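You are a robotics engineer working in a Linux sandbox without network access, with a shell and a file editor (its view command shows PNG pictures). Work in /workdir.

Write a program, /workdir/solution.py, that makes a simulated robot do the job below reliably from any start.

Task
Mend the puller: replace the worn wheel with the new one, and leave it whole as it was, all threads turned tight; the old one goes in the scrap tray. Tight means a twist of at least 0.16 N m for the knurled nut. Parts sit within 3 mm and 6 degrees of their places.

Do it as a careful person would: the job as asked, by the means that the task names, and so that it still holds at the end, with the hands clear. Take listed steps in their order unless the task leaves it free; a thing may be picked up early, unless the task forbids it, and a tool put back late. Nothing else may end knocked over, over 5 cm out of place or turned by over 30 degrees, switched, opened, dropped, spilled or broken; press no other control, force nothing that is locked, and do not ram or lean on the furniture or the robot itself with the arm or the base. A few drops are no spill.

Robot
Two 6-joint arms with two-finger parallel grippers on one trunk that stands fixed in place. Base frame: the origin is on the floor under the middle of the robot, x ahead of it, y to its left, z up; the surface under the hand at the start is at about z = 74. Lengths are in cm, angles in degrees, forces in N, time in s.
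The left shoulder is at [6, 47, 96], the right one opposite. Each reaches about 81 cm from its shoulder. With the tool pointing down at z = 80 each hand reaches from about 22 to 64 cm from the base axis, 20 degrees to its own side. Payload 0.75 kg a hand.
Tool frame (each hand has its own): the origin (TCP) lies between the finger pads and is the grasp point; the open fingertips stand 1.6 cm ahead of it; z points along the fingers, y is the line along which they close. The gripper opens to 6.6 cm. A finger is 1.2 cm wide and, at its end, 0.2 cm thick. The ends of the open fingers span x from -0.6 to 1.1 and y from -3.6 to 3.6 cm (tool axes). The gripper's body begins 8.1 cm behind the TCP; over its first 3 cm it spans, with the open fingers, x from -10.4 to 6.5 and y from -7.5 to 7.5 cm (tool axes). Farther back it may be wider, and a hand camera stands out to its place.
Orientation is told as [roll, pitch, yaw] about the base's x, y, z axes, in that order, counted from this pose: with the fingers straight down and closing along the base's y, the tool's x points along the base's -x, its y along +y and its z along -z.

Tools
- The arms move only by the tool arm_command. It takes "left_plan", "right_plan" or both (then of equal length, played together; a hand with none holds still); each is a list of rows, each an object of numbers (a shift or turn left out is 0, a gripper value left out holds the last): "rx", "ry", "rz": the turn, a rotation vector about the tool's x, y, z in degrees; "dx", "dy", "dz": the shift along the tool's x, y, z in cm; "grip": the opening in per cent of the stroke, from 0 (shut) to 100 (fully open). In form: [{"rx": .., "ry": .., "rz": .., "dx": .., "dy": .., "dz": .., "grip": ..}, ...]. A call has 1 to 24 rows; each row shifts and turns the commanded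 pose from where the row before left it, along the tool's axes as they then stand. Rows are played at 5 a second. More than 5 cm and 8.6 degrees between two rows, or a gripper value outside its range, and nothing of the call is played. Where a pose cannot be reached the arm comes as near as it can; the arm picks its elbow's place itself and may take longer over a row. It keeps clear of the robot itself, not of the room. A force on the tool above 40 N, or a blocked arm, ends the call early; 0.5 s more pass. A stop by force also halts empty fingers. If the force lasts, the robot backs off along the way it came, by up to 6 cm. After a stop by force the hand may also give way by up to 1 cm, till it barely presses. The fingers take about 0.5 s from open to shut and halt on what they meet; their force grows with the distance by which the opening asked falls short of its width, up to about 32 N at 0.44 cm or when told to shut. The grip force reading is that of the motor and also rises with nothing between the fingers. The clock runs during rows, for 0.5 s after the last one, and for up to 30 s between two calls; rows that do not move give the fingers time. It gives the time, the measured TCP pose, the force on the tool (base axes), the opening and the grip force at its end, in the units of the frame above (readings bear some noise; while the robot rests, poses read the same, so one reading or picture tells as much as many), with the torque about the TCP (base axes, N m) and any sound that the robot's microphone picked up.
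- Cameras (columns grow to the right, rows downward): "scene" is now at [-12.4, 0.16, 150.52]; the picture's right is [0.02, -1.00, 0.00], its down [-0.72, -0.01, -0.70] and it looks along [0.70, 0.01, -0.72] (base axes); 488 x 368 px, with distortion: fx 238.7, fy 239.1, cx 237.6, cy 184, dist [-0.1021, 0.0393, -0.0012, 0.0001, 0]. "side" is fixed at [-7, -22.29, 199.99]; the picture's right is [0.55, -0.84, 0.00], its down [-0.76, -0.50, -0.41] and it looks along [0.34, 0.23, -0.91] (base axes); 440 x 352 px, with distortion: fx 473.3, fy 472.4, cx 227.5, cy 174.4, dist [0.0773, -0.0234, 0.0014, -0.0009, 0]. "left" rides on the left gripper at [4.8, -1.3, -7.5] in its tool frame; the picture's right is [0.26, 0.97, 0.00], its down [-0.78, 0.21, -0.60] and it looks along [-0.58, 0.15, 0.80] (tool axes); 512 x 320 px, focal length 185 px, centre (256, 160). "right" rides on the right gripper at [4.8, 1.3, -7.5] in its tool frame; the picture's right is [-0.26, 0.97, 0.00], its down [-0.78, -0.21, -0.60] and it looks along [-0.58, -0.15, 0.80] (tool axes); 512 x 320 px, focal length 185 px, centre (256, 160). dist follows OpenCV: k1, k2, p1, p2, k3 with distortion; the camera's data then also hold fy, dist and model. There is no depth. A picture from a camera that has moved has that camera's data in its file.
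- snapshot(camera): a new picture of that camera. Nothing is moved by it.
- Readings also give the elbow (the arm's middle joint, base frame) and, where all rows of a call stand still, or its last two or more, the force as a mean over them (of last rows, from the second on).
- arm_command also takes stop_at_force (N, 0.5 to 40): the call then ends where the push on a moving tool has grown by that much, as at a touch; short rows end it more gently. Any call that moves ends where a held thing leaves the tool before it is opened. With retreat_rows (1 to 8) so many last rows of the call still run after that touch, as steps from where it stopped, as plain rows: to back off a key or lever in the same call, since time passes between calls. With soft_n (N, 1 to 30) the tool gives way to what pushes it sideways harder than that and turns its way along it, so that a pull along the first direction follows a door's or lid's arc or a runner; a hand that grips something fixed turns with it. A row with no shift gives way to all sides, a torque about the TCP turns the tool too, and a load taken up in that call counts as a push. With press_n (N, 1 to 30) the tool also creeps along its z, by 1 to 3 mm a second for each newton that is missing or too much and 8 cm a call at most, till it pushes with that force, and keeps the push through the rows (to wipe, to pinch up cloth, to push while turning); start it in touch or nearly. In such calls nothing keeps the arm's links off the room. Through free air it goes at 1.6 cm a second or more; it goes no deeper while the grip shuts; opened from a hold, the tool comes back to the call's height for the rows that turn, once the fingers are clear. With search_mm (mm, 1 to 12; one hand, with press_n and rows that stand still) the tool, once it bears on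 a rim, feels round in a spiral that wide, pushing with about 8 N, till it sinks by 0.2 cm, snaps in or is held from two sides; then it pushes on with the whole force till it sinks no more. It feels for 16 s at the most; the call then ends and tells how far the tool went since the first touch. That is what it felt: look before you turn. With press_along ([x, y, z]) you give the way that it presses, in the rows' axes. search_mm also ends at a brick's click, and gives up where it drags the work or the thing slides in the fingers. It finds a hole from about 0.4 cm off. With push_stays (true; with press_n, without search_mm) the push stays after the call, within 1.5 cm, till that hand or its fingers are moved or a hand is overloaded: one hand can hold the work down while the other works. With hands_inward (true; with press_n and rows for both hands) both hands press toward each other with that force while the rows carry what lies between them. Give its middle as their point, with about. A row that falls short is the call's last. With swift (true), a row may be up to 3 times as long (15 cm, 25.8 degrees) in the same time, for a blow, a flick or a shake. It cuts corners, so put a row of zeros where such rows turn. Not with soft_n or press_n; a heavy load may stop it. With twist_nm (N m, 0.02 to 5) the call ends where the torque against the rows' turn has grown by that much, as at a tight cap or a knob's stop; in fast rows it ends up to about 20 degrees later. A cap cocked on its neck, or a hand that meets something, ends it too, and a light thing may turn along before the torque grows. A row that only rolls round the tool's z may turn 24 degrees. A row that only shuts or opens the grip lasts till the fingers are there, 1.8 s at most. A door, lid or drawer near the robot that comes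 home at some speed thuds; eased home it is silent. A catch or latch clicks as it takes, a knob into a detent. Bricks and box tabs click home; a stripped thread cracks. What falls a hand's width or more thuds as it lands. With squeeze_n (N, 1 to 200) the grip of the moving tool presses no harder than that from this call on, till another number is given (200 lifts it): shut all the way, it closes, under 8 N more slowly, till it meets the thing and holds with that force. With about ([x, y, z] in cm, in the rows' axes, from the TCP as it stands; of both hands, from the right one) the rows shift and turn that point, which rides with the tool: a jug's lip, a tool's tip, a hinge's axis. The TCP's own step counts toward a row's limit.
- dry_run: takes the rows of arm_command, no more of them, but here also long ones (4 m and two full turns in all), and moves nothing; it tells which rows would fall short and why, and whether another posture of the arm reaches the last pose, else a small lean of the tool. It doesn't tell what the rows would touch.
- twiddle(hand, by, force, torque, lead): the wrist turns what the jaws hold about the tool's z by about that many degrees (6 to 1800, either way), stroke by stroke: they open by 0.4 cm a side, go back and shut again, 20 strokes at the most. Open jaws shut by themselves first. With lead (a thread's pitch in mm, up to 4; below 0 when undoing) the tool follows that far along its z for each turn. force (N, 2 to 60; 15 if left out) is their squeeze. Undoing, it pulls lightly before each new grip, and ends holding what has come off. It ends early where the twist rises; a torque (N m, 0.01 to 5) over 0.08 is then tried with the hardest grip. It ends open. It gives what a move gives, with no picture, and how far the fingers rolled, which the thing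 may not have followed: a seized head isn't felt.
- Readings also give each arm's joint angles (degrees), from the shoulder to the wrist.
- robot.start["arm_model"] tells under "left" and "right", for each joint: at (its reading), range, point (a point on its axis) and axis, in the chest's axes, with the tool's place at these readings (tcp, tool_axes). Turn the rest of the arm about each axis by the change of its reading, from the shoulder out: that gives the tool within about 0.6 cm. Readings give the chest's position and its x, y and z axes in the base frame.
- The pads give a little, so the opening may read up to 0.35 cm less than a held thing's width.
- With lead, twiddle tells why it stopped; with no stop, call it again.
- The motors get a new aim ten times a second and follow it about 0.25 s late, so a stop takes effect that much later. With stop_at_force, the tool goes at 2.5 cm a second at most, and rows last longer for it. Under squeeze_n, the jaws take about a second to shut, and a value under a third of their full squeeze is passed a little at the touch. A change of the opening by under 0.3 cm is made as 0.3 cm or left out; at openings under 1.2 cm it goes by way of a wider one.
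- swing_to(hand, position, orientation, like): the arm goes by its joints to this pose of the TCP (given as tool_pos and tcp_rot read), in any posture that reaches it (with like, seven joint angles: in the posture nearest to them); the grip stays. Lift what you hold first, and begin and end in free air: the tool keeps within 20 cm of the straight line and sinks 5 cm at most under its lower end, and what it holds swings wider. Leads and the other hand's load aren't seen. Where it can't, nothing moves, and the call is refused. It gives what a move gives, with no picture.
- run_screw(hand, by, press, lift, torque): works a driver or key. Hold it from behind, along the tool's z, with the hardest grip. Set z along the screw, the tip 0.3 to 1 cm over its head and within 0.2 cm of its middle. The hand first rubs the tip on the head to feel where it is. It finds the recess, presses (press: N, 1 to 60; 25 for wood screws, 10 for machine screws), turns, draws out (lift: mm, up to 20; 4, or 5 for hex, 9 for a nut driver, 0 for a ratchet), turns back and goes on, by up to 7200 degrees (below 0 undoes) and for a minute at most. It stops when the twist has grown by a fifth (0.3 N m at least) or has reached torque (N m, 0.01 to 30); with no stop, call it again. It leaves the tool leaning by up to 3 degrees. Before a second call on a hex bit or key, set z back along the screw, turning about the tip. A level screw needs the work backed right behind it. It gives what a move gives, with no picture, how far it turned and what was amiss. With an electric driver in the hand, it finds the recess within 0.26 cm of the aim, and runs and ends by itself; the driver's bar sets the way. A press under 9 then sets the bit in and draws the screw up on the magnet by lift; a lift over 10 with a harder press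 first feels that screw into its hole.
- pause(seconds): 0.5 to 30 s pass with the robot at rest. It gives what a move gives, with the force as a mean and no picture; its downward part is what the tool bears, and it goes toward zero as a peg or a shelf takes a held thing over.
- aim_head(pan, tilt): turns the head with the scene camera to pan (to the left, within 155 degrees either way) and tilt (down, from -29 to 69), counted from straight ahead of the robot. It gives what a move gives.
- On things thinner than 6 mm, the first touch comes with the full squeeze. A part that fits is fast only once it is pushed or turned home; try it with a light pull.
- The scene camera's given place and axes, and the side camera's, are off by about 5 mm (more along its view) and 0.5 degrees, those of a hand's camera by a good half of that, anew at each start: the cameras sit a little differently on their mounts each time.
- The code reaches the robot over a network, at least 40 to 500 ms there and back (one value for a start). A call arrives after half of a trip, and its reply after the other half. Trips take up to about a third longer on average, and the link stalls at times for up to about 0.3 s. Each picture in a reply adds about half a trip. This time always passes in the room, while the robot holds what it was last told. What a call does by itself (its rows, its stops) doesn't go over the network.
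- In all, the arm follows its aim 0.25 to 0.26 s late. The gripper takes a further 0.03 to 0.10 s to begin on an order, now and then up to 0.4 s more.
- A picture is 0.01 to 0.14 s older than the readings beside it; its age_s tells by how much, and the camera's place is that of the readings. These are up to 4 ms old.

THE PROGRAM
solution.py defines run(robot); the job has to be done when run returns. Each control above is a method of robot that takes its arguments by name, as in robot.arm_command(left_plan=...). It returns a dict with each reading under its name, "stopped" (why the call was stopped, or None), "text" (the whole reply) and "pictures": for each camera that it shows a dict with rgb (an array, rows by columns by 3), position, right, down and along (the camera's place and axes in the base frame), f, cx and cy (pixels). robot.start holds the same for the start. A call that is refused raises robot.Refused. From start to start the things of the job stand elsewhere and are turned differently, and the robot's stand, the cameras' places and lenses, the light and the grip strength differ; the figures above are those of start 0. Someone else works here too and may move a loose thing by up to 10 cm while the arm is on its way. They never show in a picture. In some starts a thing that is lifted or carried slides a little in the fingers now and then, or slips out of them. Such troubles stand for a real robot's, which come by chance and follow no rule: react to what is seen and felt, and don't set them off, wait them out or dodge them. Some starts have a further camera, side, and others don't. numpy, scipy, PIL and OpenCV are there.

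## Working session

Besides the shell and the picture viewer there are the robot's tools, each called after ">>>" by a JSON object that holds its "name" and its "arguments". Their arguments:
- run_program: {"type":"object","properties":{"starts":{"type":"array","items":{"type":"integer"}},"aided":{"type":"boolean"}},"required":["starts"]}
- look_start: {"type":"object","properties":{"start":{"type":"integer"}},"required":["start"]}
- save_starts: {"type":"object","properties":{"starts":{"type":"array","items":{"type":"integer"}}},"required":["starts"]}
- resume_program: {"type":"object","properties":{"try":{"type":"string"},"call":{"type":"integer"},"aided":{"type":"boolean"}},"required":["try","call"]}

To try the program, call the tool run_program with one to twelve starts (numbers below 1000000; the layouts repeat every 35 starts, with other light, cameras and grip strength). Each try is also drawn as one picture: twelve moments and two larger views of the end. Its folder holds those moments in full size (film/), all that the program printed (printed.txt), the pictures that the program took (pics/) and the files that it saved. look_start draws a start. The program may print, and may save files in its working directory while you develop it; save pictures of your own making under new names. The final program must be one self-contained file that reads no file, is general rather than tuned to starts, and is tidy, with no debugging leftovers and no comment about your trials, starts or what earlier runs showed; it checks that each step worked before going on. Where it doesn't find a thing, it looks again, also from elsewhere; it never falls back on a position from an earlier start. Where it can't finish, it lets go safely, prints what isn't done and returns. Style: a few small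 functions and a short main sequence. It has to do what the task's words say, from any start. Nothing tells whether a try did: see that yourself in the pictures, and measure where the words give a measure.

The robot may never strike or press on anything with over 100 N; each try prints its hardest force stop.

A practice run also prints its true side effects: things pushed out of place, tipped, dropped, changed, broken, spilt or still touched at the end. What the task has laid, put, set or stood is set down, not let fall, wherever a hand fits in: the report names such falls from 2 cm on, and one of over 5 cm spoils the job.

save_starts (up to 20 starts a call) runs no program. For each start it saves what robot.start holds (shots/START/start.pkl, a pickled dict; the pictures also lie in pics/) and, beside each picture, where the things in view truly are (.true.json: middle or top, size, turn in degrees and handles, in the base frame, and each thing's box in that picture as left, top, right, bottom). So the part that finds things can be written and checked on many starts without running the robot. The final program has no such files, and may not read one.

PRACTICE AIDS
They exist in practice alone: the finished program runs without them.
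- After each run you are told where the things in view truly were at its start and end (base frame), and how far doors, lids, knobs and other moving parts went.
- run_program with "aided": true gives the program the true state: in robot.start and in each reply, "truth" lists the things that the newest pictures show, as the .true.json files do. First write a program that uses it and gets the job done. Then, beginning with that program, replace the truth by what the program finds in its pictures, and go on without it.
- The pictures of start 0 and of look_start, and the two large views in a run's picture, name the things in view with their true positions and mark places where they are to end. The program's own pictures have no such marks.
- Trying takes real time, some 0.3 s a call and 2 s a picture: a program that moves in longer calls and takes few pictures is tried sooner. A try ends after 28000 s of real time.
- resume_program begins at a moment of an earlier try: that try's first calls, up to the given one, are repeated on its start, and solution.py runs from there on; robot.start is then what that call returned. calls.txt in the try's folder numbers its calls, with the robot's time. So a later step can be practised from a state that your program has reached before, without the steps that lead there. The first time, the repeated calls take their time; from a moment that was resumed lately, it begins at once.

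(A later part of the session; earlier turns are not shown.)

>>> {"name": "run_program", "arguments": {"starts": [141,142,143,144,215,147,148,149,150,151,152,153]}}

```text
start 141: the program ran to its end; ended at 519 s after 328 calls; force stops 0; side effects: none; picture: runs/055_start141/film.png
truly, at the start (base frame, cm): wheel middle [39.4, 18.4, 75.1], turned -142.0 degrees; spacer sleeve middle [43.5, 5.5, 80.8], turned -90.0 degrees; wheel middle [43.5, 5.5, 83.1], turned -90.0 degrees; toothed pulley middle [43.5, 5.5, 85.2], turned -90.0 degrees; knurled nut middle [43.5, 5.5, 87.3], turned -90.0 degrees; worn wheel middle [43.5, 5.5, 78.5], turned -90.0 degrees; scrap tray top [44.5, -9.7, 74.4], turned -90.0 degrees; binding thread cone middle [33.5, -24.2, 82.4], turned -40.0 degrees; binding thread cone middle [46.0, -24.2, 82.4], turned 10.0 degrees; scrap tray middle [44.5, -9.7, 75.5], turned -90.0 degrees; binding thread cone middle [58.5, -24.2, 82.4], turned -90.0 degrees; square post middle [55.0, -34.7, 86.6], turned -90.0 degrees; square post middle [61.0, -34.7, 86.6], turned -90.0 degrees; puller leaflet middle [71.9, 3.6, 87.3], turned -89.0 degrees
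truly, at the end (base frame, cm): wheel middle [43.5, 5.5, 78.5], turned -118.0 degrees; spacer sleeve middle [43.5, 5.5, 80.8], turned -83.0 degrees; wheel middle [43.5, 5.5, 83.1], turned -90.0 degrees; toothed pulley middle [43.5, 5.5, 85.2], turned -91.0 degrees; knurled nut middle [43.5, 5.5, 87.4], turned 148.0 degrees; worn wheel middle [45.0, -9.9, 75.5], turned -147.0 degrees; scrap tray top [44.6, -9.6, 74.4], turned -90.0 degrees; binding thread cone middle [33.5, -24.2, 82.4], turned -40.0 degrees; binding thread cone middle [46.0, -24.2, 82.4], turned 10.0 degrees; square post middle [55.0, -34.7, 86.6], turned -90.0 degrees; thread guide bar middle [32.0, -53.2, 75.8], turned -90.0 degrees; square post middle [61.0, -34.7, 86.6], turned -90.0 degrees; bar rest middle [32.0, -53.2, 74.7], turned -90.0 degrees; binding thread cone middle [58.5, -24.2, 82.4], turned -90.0 degrees; thread stand foot middle [45.0, -53.2, 79.7], turned -90.0 degrees
truly, parts that move: door lever turns from 0 (shut) to 40 (open) degrees: -0 at the start, -0 to -0 on the way, -0 at the end
The puller is mended and the worn wheel lies in the scrap tray.

start 142: the program ran to its end; ended at 547 s after 326 calls; force stops 0; side effects: none; picture: runs/055_start142/film.png
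truly, at the start (base frame, cm): wheel middle [30.4, 16.0, 75.1], turned -19.0 degrees; wheel middle [38.5, 0.5, 83.1], turned -90.0 degrees; toothed pulley middle [38.5, 0.5, 85.2], turned -90.0 degrees; knurled nut middle [38.5, 0.5, 87.3], turned -90.0 degrees; worn wheel middle [38.5, 0.5, 78.5], turned -90.0 degrees; scrap tray top [39.5, -14.7, 74.4], turned -90.0 degrees; binding thread cone middle [28.5, -29.2, 82.4], turned -40.0 degrees; binding thread cone middle [41.0, -29.2, 82.4], turned 10.0 degrees; scrap tray middle [39.5, -14.7, 75.5], turned -90.0 degrees; binding thread cone middle [53.5, -29.2, 82.4], turned -90.0 degrees; puller leaflet middle [61.0, -0.1, 87.3], turned -98.0 degrees
truly, at the end (base frame, cm): wheel middle [38.5, 0.5, 78.5], turned -62.0 degrees; spacer sleeve middle [38.5, 0.5, 80.8], turned -87.0 degrees; wheel middle [38.5, 0.5, 83.1], turned -117.0 degrees; toothed pulley middle [38.5, 0.5, 85.2], turned -82.0 degrees; knurled nut middle [38.5, 0.5, 87.4], turned 160.0 degrees; worn wheel middle [40.5, -14.5, 75.5], turned -106.0 degrees; scrap tray top [39.6, -14.6, 74.4], turned -90.0 degrees; binding thread cone middle [28.5, -29.2, 82.4], turned -40.0 degrees; binding thread cone middle [41.0, -29.2, 82.4], turned 10.0 degrees; square post middle [50.0, -39.7, 86.6], turned -90.0 degrees; square post middle [56.0, -39.7, 86.6], turned -90.0 degrees; binding thread cone middle [53.5, -29.2, 82.4], turned -90.0 degrees; scrap tray middle [39.6, -14.6, 75.5], turned -90.0 degrees; thread guide bar middle [27.0, -58.2, 75.8], turned -90.0 degrees; bar rest middle [27.0, -58.2, 74.7], turned -90.0 degrees; post holder middle [53.0, -39.7, 75.6], turned 0.0 degrees
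The puller is mended and the worn wheel lies in the scrap tray.

start 143: the program ran to its end; ended at 568 s after 340 calls; force stops 0; side effects: none; picture: runs/055_start143/film.png
truly, at the start (base frame, cm): wheel middle [37.0, 18.6, 75.1], turned 126.0 degrees; wheel middle [38.5, 0.5, 83.1], turned -90.0 degrees; toothed pulley middle [38.5, 0.5, 85.2], turned -90.0 degrees; knurled nut middle [38.5, 0.5, 87.3], turned -90.0 degrees; worn wheel middle [38.5, 0.5, 78.5], turned -90.0 degrees; scrap tray top [39.5, -14.7, 74.4], turned -90.0 degrees; binding thread cone middle [28.5, -29.2, 82.4], turned -40.0 degrees; binding thread cone middle [41.0, -29.2, 82.4], turned 10.0 degrees; scrap tray middle [39.5, -14.7, 75.5], turned -90.0 degrees; puller leaflet middle [61.3, 1.2, 87.3], turned -85.0 degrees; binding thread cone middle [53.5, -29.2, 82.4], turned -90.0 degrees; square post middle [50.0, -39.7, 86.6], turned -90.0 degrees
truly, at the end (base frame, cm): wheel middle [38.5, 0.5, 78.5], turned -155.0 degrees; spacer sleeve middle [38.5, 0.5, 80.8], turned -88.0 degrees; wheel middle [38.5, 0.5, 83.1], turned -89.0 degrees; toothed pulley middle [38.5, 0.5, 85.2], turned -81.0 degrees; knurled nut middle [38.5, 0.5, 87.4], turned 146.0 degrees; worn wheel middle [39.4, -14.3, 75.5], turned -111.0 degrees; scrap tray top [39.5, -14.7, 74.4], turned -90.0 degrees; binding thread cone middle [28.5, -29.2, 82.4], turned -40.0 degrees; binding thread cone middle [41.0, -29.2, 82.4], turned 10.0 degrees; square post middle [50.0, -39.7, 86.6], turned -90.0 degrees; square post middle [56.0, -39.7, 86.6], turned -90.0 degrees; binding thread cone middle [53.5, -29.2, 82.4], turned -90.0 degrees; scrap tray middle [39.5, -14.7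, 75.5], turned -90.0 degrees; thread guide bar middle [27.0, -58.2, 75.8], turned -90.0 degrees; bar rest middle [27.0, -58.2, 74.7], turned -90.0 degrees; post holder middle [53.0, -39.7, 75.6], turned 0.0 degrees
The puller is mended and the worn wheel lies in the scrap tray.

start 144: the program ran to its end; ended at 683 s after 342 calls; force stops 0; side effects: none; picture: runs/055_start144/film.png
truly, at the start (base frame, cm): wheel middle [45.2, 6.8, 75.1], turned 50.0 degrees; wheel middle [43.5, -9.5, 83.1], turned -90.0 degrees; toothed pulley middle [43.5, -9.5, 85.2], turned -90.0 degrees; knurled nut middle [43.5, -9.5, 87.3], turned -90.0 degrees; worn wheel middle [43.5, -9.5, 78.5], turned -90.0 degrees; scrap tray top [44.5, -24.7, 74.4], turned -90.0 degrees; binding thread cone middle [33.5, -39.2, 82.4], turned -40.0 degrees; binding thread cone middle [46.0, -39.2, 82.4], turned 10.0 degrees; scrap tray middle [44.5, -24.7, 75.5], turned -90.0 degrees; binding thread cone middle [58.5, -39.2, 82.4], turned -90.0 degrees; square post middle [55.0, -49.7, 86.6], turned -90.0 degrees; square post middle [61.0, -49.7, 86.6], turned -90.0 degrees; puller leaflet middle [69.9, -9.6, 87.3], turned -87.0 degrees; post holder middle [58.0, -49.7, 75.6], turned 0.0 degrees
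truly, at the end (base frame, cm): wheel middle [43.5, -9.5, 78.5], turned 29.0 degrees; spacer sleeve middle [43.5, -9.5, 80.8], turned -4.0 degrees; wheel middle [43.5, -9.5, 83.1], turned -92.0 degrees; toothed pulley middle [43.5, -9.5, 85.2], turned -77.0 degrees; knurled nut middle [43.5, -9.5, 87.4], turned 75.0 degrees; worn wheel middle [44.5, -24.4, 75.5], turned -117.0 degrees; scrap tray top [44.7, -24.6, 74.4], turned -90.0 degrees; binding thread cone middle [33.5, -39.2, 82.4], turned -40.0 degrees; binding thread cone middle [46.0, -39.2, 82.4], turned 10.0 degrees; scrap tray middle [44.7, -24.6, 75.5], turned -90.0 degrees; square post middle [55.0, -49.7, 86.6], turned -90.0 degrees; binding thread cone middle [58.5, -39.2, 82.4], turned -90.0 degrees
truly, parts that move: door lever turns from 0 (shut) to 40 (open) degrees: -0 at the start, -0 to -0 on the way, -0 at the end
Setback: the sleeve is not where it was.
The puller is mended and the worn wheel lies in the scrap tray.

start 215: the program ran to its end; ended at 562 s after 335 calls; force stops 0; side effects: none; picture: runs/055_start215/film.png
truly, at the start (base frame, cm): wheel middle [42.4, -6.5, 75.1], turned 75.0 degrees; wheel middle [43.5, 5.5, 83.1], turned -90.0 degrees; toothed pulley middle [43.5, 5.5, 85.2], turned -90.0 degrees; knurled nut middle [43.5, 5.5, 87.3], turned -90.0 degrees; worn wheel middle [43.5, 5.5, 78.5], turned -90.0 degrees; scrap tray top [34.8, 20.8, 74.4], turned -173.0 degrees; binding thread cone middle [33.5, -24.2, 82.4], turned -40.0 degrees; binding thread cone middle [46.0, -24.2, 82.4], turned 10.0 degrees; scrap tray middle [34.8, 20.8, 75.5], turned -173.0 degrees; binding thread cone middle [58.5, -24.2, 82.4], turned -90.0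 degrees; square post middle [55.0, -34.7, 86.6], turned -90.0 degrees; puller leaflet middle [68.8, 6.6, 87.3], turned -91.0 degrees; square post middle [61.0, -34.7, 86.6], turned -90.0 degrees
truly, at the end (base frame, cm): wheel middle [43.5, 5.5, 78.5], turned 111.0 degrees; spacer sleeve middle [43.5, 5.5, 80.8], turned -66.0 degrees; wheel middle [43.5, 5.5, 83.1], turned -90.0 degrees; toothed pulley middle [43.5, 5.5, 85.2], turned -105.0 degrees; knurled nut middle [43.5, 5.5, 87.3], turned 144.0 degrees; worn wheel middle [34.7, 19.8, 75.5], turned -113.0 degrees; scrap tray top [35.0, 20.6, 74.4], turned -172.0 degrees; binding thread cone middle [33.5, -24.2, 82.4], turned -40.0 degrees; binding thread cone middle [46.0, -24.2, 82.4], turned 10.0 degrees; square post middle [55.0, -34.7, 86.6], turned -90.0 degrees; scrap tray middle [35.0, 20.6, 75.5], turned -172.0 degrees; thread guide bar middle [32.0, -53.2, 75.8], turned -90.0 degrees; bar rest middle [32.0, -53.2, 74.7], turned -90.0 degrees; square post middle [61.0, -34.7, 86.6], turned -90.0 degrees; binding thread cone middle [58.5, -24.2, 82.4], turned -90.0 degrees; thread stand foot middle [45.0, -53.2, 79.7], turned -90.0 degrees
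truly, parts that move: door lever turns from 0 (shut) to 40 (open) degrees: -0 at the start, -0 to -0 on the way, -0 at the end
Setback: the sleeve slipped out of the fingers.
The puller is mended and the worn wheel lies in the scrap tray.

start 147: the program ran to its end; ended at 599 s after 350 calls; force stops 0; side effects: none; picture: runs/055_start147/film.png
truly, at the start (base frame, cm): wheel middle [37.9, 14.4, 75.1], turned -30.0 degrees; wheel middle [38.5, 0.5, 83.1], turned -90.0 degrees; toothed pulley middle [38.5, 0.5, 85.2], turned -90.0 degrees; knurled nut middle [38.5, 0.5, 87.3], turned -90.0 degrees; worn wheel middle [38.5, 0.5, 78.5], turned -90.0 degrees; scrap tray top [39.5, -14.7, 74.4], turned -90.0 degrees; binding thread cone middle [28.5, -29.2, 82.4], turned -40.0 degrees; binding thread cone middle [41.0, -29.2, 82.4], turned 10.0 degrees; scrap tray middle [39.5, -14.7, 75.5], turned -90.0 degrees; binding thread cone middle [53.5, -29.2, 82.4], turned -90.0 degrees; square post middle [50.0, -39.7, 86.6], turned -90.0 degrees; puller leaflet middle [65.6, -0.3, 87.3], turned -85.0 degrees; square post middle [56.0, -39.7, 86.6], turned -90.0 degrees
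truly, at the end (base frame, cm): wheel middle [38.5, 0.5, 78.5], turned -116.0 degrees; spacer sleeve middle [38.5, 0.5, 80.8], turned -2.0 degrees; wheel middle [38.5, 0.5, 83.1], turned -89.0 degrees; toothed pulley middle [38.5, 0.5, 85.2], turned -114.0 degrees; knurled nut middle [38.5, 0.5, 87.4], turned -6.0 degrees; worn wheel middle [40.6, -15.0, 75.5], turned -180.0 degrees; scrap tray top [39.6, -14.5, 74.4], turned -90.0 degrees; binding thread cone middle [28.5, -29.2, 82.4], turned -40.0 degrees; binding thread cone middle [41.0, -29.2, 82.4], turned 10.0 degrees; square post middle [50.0, -39.7, 86.6], turned -90.0 degrees; square post middle [56.0, -39.7, 86.6], turned -90.0 degrees; binding thread cone middle [53.5, -29.2, 82.4], turned -90.0 degrees; scrap tray middle [39.6, -14.5, 75.5], turned -90.0 degrees; thread guide bar middle [27.0, -58.2, 75.8], turned -90.0 degrees; bar rest middle [27.0, -58.2, 74.7], turned -90.0 degrees; post holder middle [53.0, -39.7, 75.6], turned 0.0 degrees
Setback: the pulley slipped out of the fingers.
The puller is mended and the worn wheel lies in the scrap tray.

start 148: the program ran to its end; ended at 562 s after 335 calls; force stops 0; side effects: none; picture: runs/055_start148/film.png
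truly, at the start (base frame, cm): wheel middle [45.7, 12.6, 75.1], turned 56.0 degrees; spacer sleeve middle [38.5, 0.5, 80.8], turned -90.0 degrees; wheel middle [38.5, 0.5, 83.1], turned -90.0 degrees; toothed pulley middle [38.5, 0.5, 85.2], turned -90.0 degrees; knurled nut middle [38.5, 0.5, 87.3], turned -90.0 degrees; worn wheel middle [38.5, 0.5, 78.5], turned -90.0 degrees; scrap tray top [39.5, -14.7, 74.4], turned -90.0 degrees; binding thread cone middle [28.5, -29.2, 82.4], turned -40.0 degrees; binding thread cone middle [41.0, -29.2, 82.4], turned 10.0 degrees; scrap tray middle [39.5, -14.7, 75.5], turned -90.0 degrees; binding thread cone middle [53.5, -29.2, 82.4], turned -90.0 degrees; square post middle [50.0, -39.7, 86.6], turned -90.0 degrees; square post middle [56.0, -39.7, 86.6], turned -90.0 degrees; puller leaflet middle [67.5, -1.1, 87.3], turned -92.0 degrees; post holder middle [53.0, -39.7, 75.6], turned 0.0 degrees
truly, at the end (base frame, cm): wheel middle [38.5, 0.6, 78.5], turned 58.0 degrees; spacer sleeve middle [38.5, 0.5, 80.8], turned -88.0 degrees; wheel middle [38.5, 0.5, 83.1], turned -99.0 degrees; toothed pulley middle [38.5, 0.5, 85.2], turned -79.0 degrees; knurled nut middle [38.5, 0.5, 87.4], turned -35.0 degrees; worn wheel middle [40.4, -14.7, 75.5], turned 173.0 degrees; scrap tray top [39.6, -14.6, 74.4], turned -90.0 degrees; binding thread cone middle [28.5, -29.2, 82.4], turned -40.0 degrees; binding thread cone middle [41.0, -29.2, 82.4], turned 10.0 degrees; square post middle [50.0, -39.7, 86.6], turned -90.0 degrees; square post middle [56.0, -39.7, 86.6], turned -90.0 degrees; binding thread cone middle [53.5, -29.2, 82.4], turned -90.0 degrees; thread guide bar middle [27.0, -58.2, 75.8], turned -90.0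 degrees; scrap tray middle [39.6, -14.6, 75.5], turned -90.0 degrees; bar rest middle [27.0, -58.2, 74.7], turned -90.0 degrees; post holder middle [53.0, -39.7, 75.6], turned 0.0 degrees
truly, parts that move: door lever turns from 0 (shut) to 40 (open) degrees: -0 at the start, -0 to -0 on the way, -0 at the end
The puller is mended and the worn wheel lies in the scrap tray.

start 149: the program ran to its end; ended at 632 s after 321 calls; force stops 0; side effects: none; picture: runs/055_start149/film.png
truly, at the start (base frame, cm): wheel middle [31.9, 17.9, 75.1], turned -58.0 degrees; wheel middle [43.5, 5.5, 83.1], turned -90.0 degrees; toothed pulley middle [43.5, 5.5, 85.2], turned -90.0 degrees; knurled nut middle [43.5, 5.5, 87.3], turned -90.0 degrees; worn wheel middle [43.5, 5.5, 78.5], turned -90.0 degrees; scrap tray top [44.5, -9.7, 74.4], turned -90.0 degrees; binding thread cone middle [33.5, -24.2, 82.4], turned -40.0 degrees; binding thread cone middle [46.0, -24.2, 82.4], turned 10.0 degrees; scrap tray middle [44.5, -9.7, 75.5], turned -90.0 degrees; binding thread cone middle [58.5, -24.2, 82.4], turned -90.0 degrees; square post middle [55.0, -34.7, 86.6], turned -90.0 degrees; square post middle [61.0, -34.7, 86.6], turned -90.0 degrees; puller leaflet middle [69.2, 4.1, 87.3], turned -95.0 degrees; post holder middle [58.0, -34.7, 75.6], turned 0.0 degrees
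truly, at the end (base frame, cm): wheel middle [43.5, 5.5, 78.5], turned -27.0 degrees; spacer sleeve middle [43.5, 5.5, 80.8], turned -85.0 degrees; wheel middle [43.5, 5.5, 83.1], turned -90.0 degrees; toothed pulley middle [43.5, 5.5, 85.2], turned -89.0 degrees; knurled nut middle [43.5, 5.5, 87.3], turned 143.0 degrees; worn wheel middle [44.6, -9.4, 75.5], turned -147.0 degrees; scrap tray top [44.6, -9.4, 74.4], turned -90.0 degrees; binding thread cone middle [33.5, -24.2, 82.4], turned -40.0 degrees; binding thread cone middle [46.0, -24.2, 82.4], turned 10.0 degrees; square post middle [55.0, -34.7, 86.6], turned -90.0 degrees; thread guide bar middle [32.0, -53.2, 75.8], turned -90.0 degrees; bar rest middle [32.0, -53.2, 74.7], turned -90.0 degrees; square post middle [61.0, -34.7, 86.6], turned -90.0 degrees; binding thread cone middle [58.5, -24.2, 82.4], turned -90.0 degrees; thread stand foot middle [45.0, -53.2, 79.7], turned -90.0 degrees
truly, parts that move: door lever turns from 0 (shut) to 40 (open) degrees: -0 at the start, -0 to -0 on the way, -0 at the end
The puller is mended and the worn wheel lies in the scrap tray.

start 150: the program ran to its end; ended at 684 s after 371 calls; force stops 4, the hardest at 62 N; side effects: puller pulley on the floor; picture: runs/055_start150/film.png
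truly, at the start (base frame, cm): wheel middle [28.1, 17.2, 75.1], turned -82.0 degrees; spacer sleeve middle [33.9, 27.6, 80.8], turned -45.0 degrees; wheel middle [33.9, 27.6, 83.1], turned -45.0 degrees; toothed pulley middle [33.9, 27.6, 85.2], turned -45.0 degrees; knurled nut middle [33.9, 27.6, 87.3], turned -45.0 degrees; worn wheel middle [33.9, 27.6, 78.5], turned -45.0 degrees; scrap tray top [45.4, 17.5, 74.4], turned -45.0 degrees; binding thread cone middle [47.9, -0.5, 82.4], turned 5.0 degrees; puller leaflet middle [54.3, 46.2, 87.3], turned -40.0 degrees; binding thread cone middle [56.7, 8.3, 82.4], turned 55.0 degrees; scrap tray middle [45.4, 17.5, 75.5], turned -45.0 degrees; door lever middle [28.5, 79.6, 102.1], turned to -0.0 degrees (shut 0.0, open 40.0)
truly, at the end (base frame, cm): wheel middle [34.0, 27.6, 78.5], turned 8.0 degrees; spacer sleeve middle [34.0, 27.5, 80.8], turned -135.0 degrees; wheel middle [34.0, 27.6, 83.1], turned -50.0 degrees; toothed pulley middle [119.5, -10.5, 1.0], turned 127.0 degrees; knurled nut middle [34.0, 9.0, 75.0], turned 66.0 degrees; worn wheel middle [45.2, 18.5, 75.5], turned 74.0 degrees; scrap tray top [45.3, 17.6, 74.4], turned -45.0 degrees; scrap tray middle [45.3, 17.6, 75.5], turned -45.0 degrees; puller leaflet middle [58.0, 48.6, 87.3], turned -45.0 degrees
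truly, parts that move: door lever turns from 0 (shut) to 40 (open) degrees: -0 at the start, -0 to -0 on the way, -0 at the end
Setback: the pulley slipped out of the fingers.
Setback: the pulley is not where it was.
Setback: the left arm was held up on its way.
Setback: the left arm was held up on its way.
Setback: the left arm was held up on its way.
Setback: the pulley is not where it was.
Setback: the left arm was held up on its way.
Stopped: the pulley could not be moved. Not done: install the pulley, install the nut

start 151: the program ran to its end; ended at 568 s after 331 calls; force stops 0; side effects: none; picture: runs/055_start151/film.png
truly, at the start (base frame, cm): wheel middle [32.2, 20.7, 75.1], turned -82.0 degrees; wheel middle [43.5, 5.5, 83.1], turned -90.0 degrees; toothed pulley middle [43.5, 5.5, 85.2], turned -90.0 degrees; knurled nut middle [43.5, 5.5, 87.3], turned -90.0 degrees; worn wheel middle [43.5, 5.5, 78.5], turned -90.0 degrees; scrap tray top [44.5, -9.7, 74.4], turned -90.0 degrees; binding thread cone middle [33.5, -24.2, 82.4], turned -40.0 degrees; binding thread cone middle [46.0, -24.2, 82.4], turned 10.0 degrees; scrap tray middle [44.5, -9.7, 75.5], turned -90.0 degrees; binding thread cone middle [58.5, -24.2, 82.4], turned -90.0 degrees; puller leaflet middle [64.5, 4.6, 87.3], turned -95.0 degrees; square post middle [55.0, -34.7, 86.6], turned -90.0 degrees; square post middle [61.0, -34.7, 86.6], turned -90.0 degrees
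truly, at the end (base frame, cm): wheel middle [43.5, 5.5, 78.5], turned -55.0 degrees; spacer sleeve middle [43.5, 5.5, 80.8], turned -80.0 degrees; wheel middle [43.5, 5.5, 83.1], turned -90.0 degrees; toothed pulley middle [43.5, 5.5, 85.2], turned -90.0 degrees; knurled nut middle [43.5, 5.5, 87.3], turned 50.0 degrees; worn wheel middle [44.5, -9.2, 75.5], turned -146.0 degrees; scrap tray top [44.6, -9.6, 74.4], turned -90.0 degrees; binding thread cone middle [33.5, -24.2, 82.4], turned -40.0 degrees; binding thread cone middle [46.0, -24.2, 82.4], turned 10.0 degrees; square post middle [55.0, -34.7, 86.6], turned -90.0 degrees; thread guide bar middle [32.0, -53.2, 75.8], turned -90.0 degrees; bar rest middle [32.0, -53.2, 74.7], turned -90.0 degrees; square post middle [61.0, -34.7, 86.6], turned -90.0 degrees; binding thread cone middle [58.5, -24.2, 82.4], turned -90.0 degrees; thread stand foot middle [45.0, -53.2, 79.7], turned -90.0 degrees
The puller is mended and the worn wheel lies in the scrap tray.

start 152: the program ran to its end; ended at 537 s after 328 calls; force stops 0; side effects: none; picture: runs/055_start152/film.png
truly, at the start (base frame, cm): wheel middle [31.6, 20.0, 75.1], turned -45.0 degrees; wheel middle [43.5, 5.5, 83.1], turned -90.0 degrees; toothed pulley middle [43.5, 5.5, 85.2], turned -90.0 degrees; knurled nut middle [43.5, 5.5, 87.3], turned -90.0 degrees; worn wheel middle [43.5, 5.5, 78.5], turned -90.0 degrees; scrap tray top [44.5, -9.7, 74.4], turned -90.0 degrees; binding thread cone middle [33.5, -24.2, 82.4], turned -40.0 degrees; binding thread cone middle [46.0, -24.2, 82.4], turned 10.0 degrees; scrap tray middle [44.5, -9.7, 75.5], turned -90.0 degrees; binding thread cone middle [58.5, -24.2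, 82.4], turned -90.0 degrees; square post middle [55.0, -34.7, 86.6], turned -90.0 degrees; puller leaflet middle [67.8, 4.6, 87.3], turned -97.0 degrees; square post middle [61.0, -34.7, 86.6], turned -90.0 degrees
truly, at the end (base frame, cm): wheel middle [43.5, 5.6, 78.5], turned -17.0 degrees; spacer sleeve middle [43.5, 5.5, 80.8], turned -95.0 degrees; wheel middle [43.5, 5.5, 83.1], turned -90.0 degrees; toothed pulley middle [43.5, 5.5, 85.2], turned -89.0 degrees; knurled nut middle [43.5, 5.5, 87.4], turned 144.0 degrees; worn wheel middle [44.4, -9.5, 75.5], turned -123.0 degrees; scrap tray top [44.7, -9.6, 74.4], turned -90.0 degrees; binding thread cone middle [33.5, -24.2, 82.4], turned -40.0 degrees; binding thread cone middle [46.0, -24.2, 82.4], turned 10.0 degrees; square post middle [55.0, -34.7, 86.6], turned -90.0 degrees; thread guide bar middle [32.0, -53.2, 75.8], turned -90.0 degrees; square post middle [61.0, -34.7, 86.6], turned -90.0 degrees; bar rest middle [32.0, -53.2, 74.7], turned -90.0 degrees; binding thread cone middle [58.5, -24.2, 82.4], turned -90.0 degrees; thread stand foot middle [45.0, -53.2, 79.7], turned -90.0 degrees
The puller is mended and the worn wheel lies in the scrap tray.

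start 153: the program ran to its end; ended at 645 s after 336 calls; force stops 0; side effects: none; picture: runs/055_start153/film.png
truly, at the start (base frame, cm): wheel middle [45.3, 13.3, 75.1], turned -21.0 degrees; wheel middle [38.5, 0.5, 83.1], turned -90.0 degrees; toothed pulley middle [38.5, 0.5, 85.2], turned -90.0 degrees; knurled nut middle [38.5, 0.5, 87.3], turned -90.0 degrees; worn wheel middle [38.5, 0.5, 78.5], turned -90.0 degrees; scrap tray top [39.5, -14.7, 74.4], turned -90.0 degrees; binding thread cone middle [28.5, -29.2, 82.4], turned -40.0 degrees; binding thread cone middle [41.0, -29.2, 82.4], turned 10.0 degrees; scrap tray middle [39.5, -14.7, 75.5], turned -90.0 degrees; binding thread cone middle [53.5, -29.2, 82.4], turned -90.0 degrees; square post middle [50.0, -39.7, 86.6], turned -90.0 degrees; square post middle [56.0, -39.7, 86.6], turned -90.0 degrees; puller leaflet middle [66.6, -1.1, 87.3], turned -94.0 degrees; post holder middle [53.0, -39.7, 75.6], turned 0.0 degrees
truly, at the end (base frame, cm): wheel middle [38.5, 0.5, 78.5], turned -16.0 degrees; spacer sleeve middle [38.5, 0.5, 80.8], turned -91.0 degrees; wheel middle [38.5, 0.5, 83.1], turned -83.0 degrees; toothed pulley middle [38.5, 0.5, 85.2], turned -92.0 degrees; knurled nut middle [38.5, 0.5, 87.4], turned 137.0 degrees; worn wheel middle [39.9, -14.3, 75.5], turned -111.0 degrees; scrap tray top [39.6, -14.6, 74.4], turned -90.0 degrees; binding thread cone middle [28.5, -29.2, 82.4], turned -40.0 degrees; binding thread cone middle [41.0, -29.2, 82.4], turned 10.0 degrees; square post middle [50.0, -39.7, 86.6], turned -90.0 degrees; square post middle [56.0, -39.7, 86.6], turned -90.0 degrees; binding thread cone middle [53.5, -29.2, 82.4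], turned -90.0 degrees; thread guide bar middle [27.0, -58.2, 75.8], turned -90.0 degrees; scrap tray middle [39.6, -14.6, 75.5], turned -90.0 degrees; bar rest middle [27.0, -58.2, 74.7], turned -90.0 degrees; post holder middle [53.0, -39.7, 75.6], turned 0.0 degrees
truly, parts that move: door lever turns from 0 (shut) to 40 (open) degrees: -0 at the start, -0 to -0 on the way, -0 at the end
The puller is mended and the worn wheel lies in the scrap tray.
```

```bash
cd /workdir; ls; ls runs | tail -20; ls runs/055_start150; cat runs/055_start150/printed.txt; diff solution.py dev/main.py && echo same; wc -l solution.py
```

```text
__pycache__
all.txt
dev
ins.py
lg.sh
mk.sh
mont.py
pics
plans.sh
runs
se.py
shots
sm.py
sm2.py
solution.py
st.py
start0
tko.py
tn.py
truth.py
v
054_start131
054_start133
054_start134
054_start135
054_start136
054_start138
054_start139
054_start140
055_start141
055_start142
055_start143
055_start144
055_start147
055_start148
055_start149
055_start150
055_start151
055_start152
055_start153
055_start215
calls.txt
film
film.png
pics
printed.txt
solution.py
Setback: the pulley slipped out of the fingers.
Setback: the pulley is not where it was.
Setback: the left arm was held up on its way.
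Setback: the left arm was held up on its way.
Setback: the left arm was held up on its way.
Setback: the pulley is not where it was.
Setback: the left arm was held up on its way.
Stopped: the pulley could not be moved. Not done: install the pulley, install the nut
same
1332 solution.py
```

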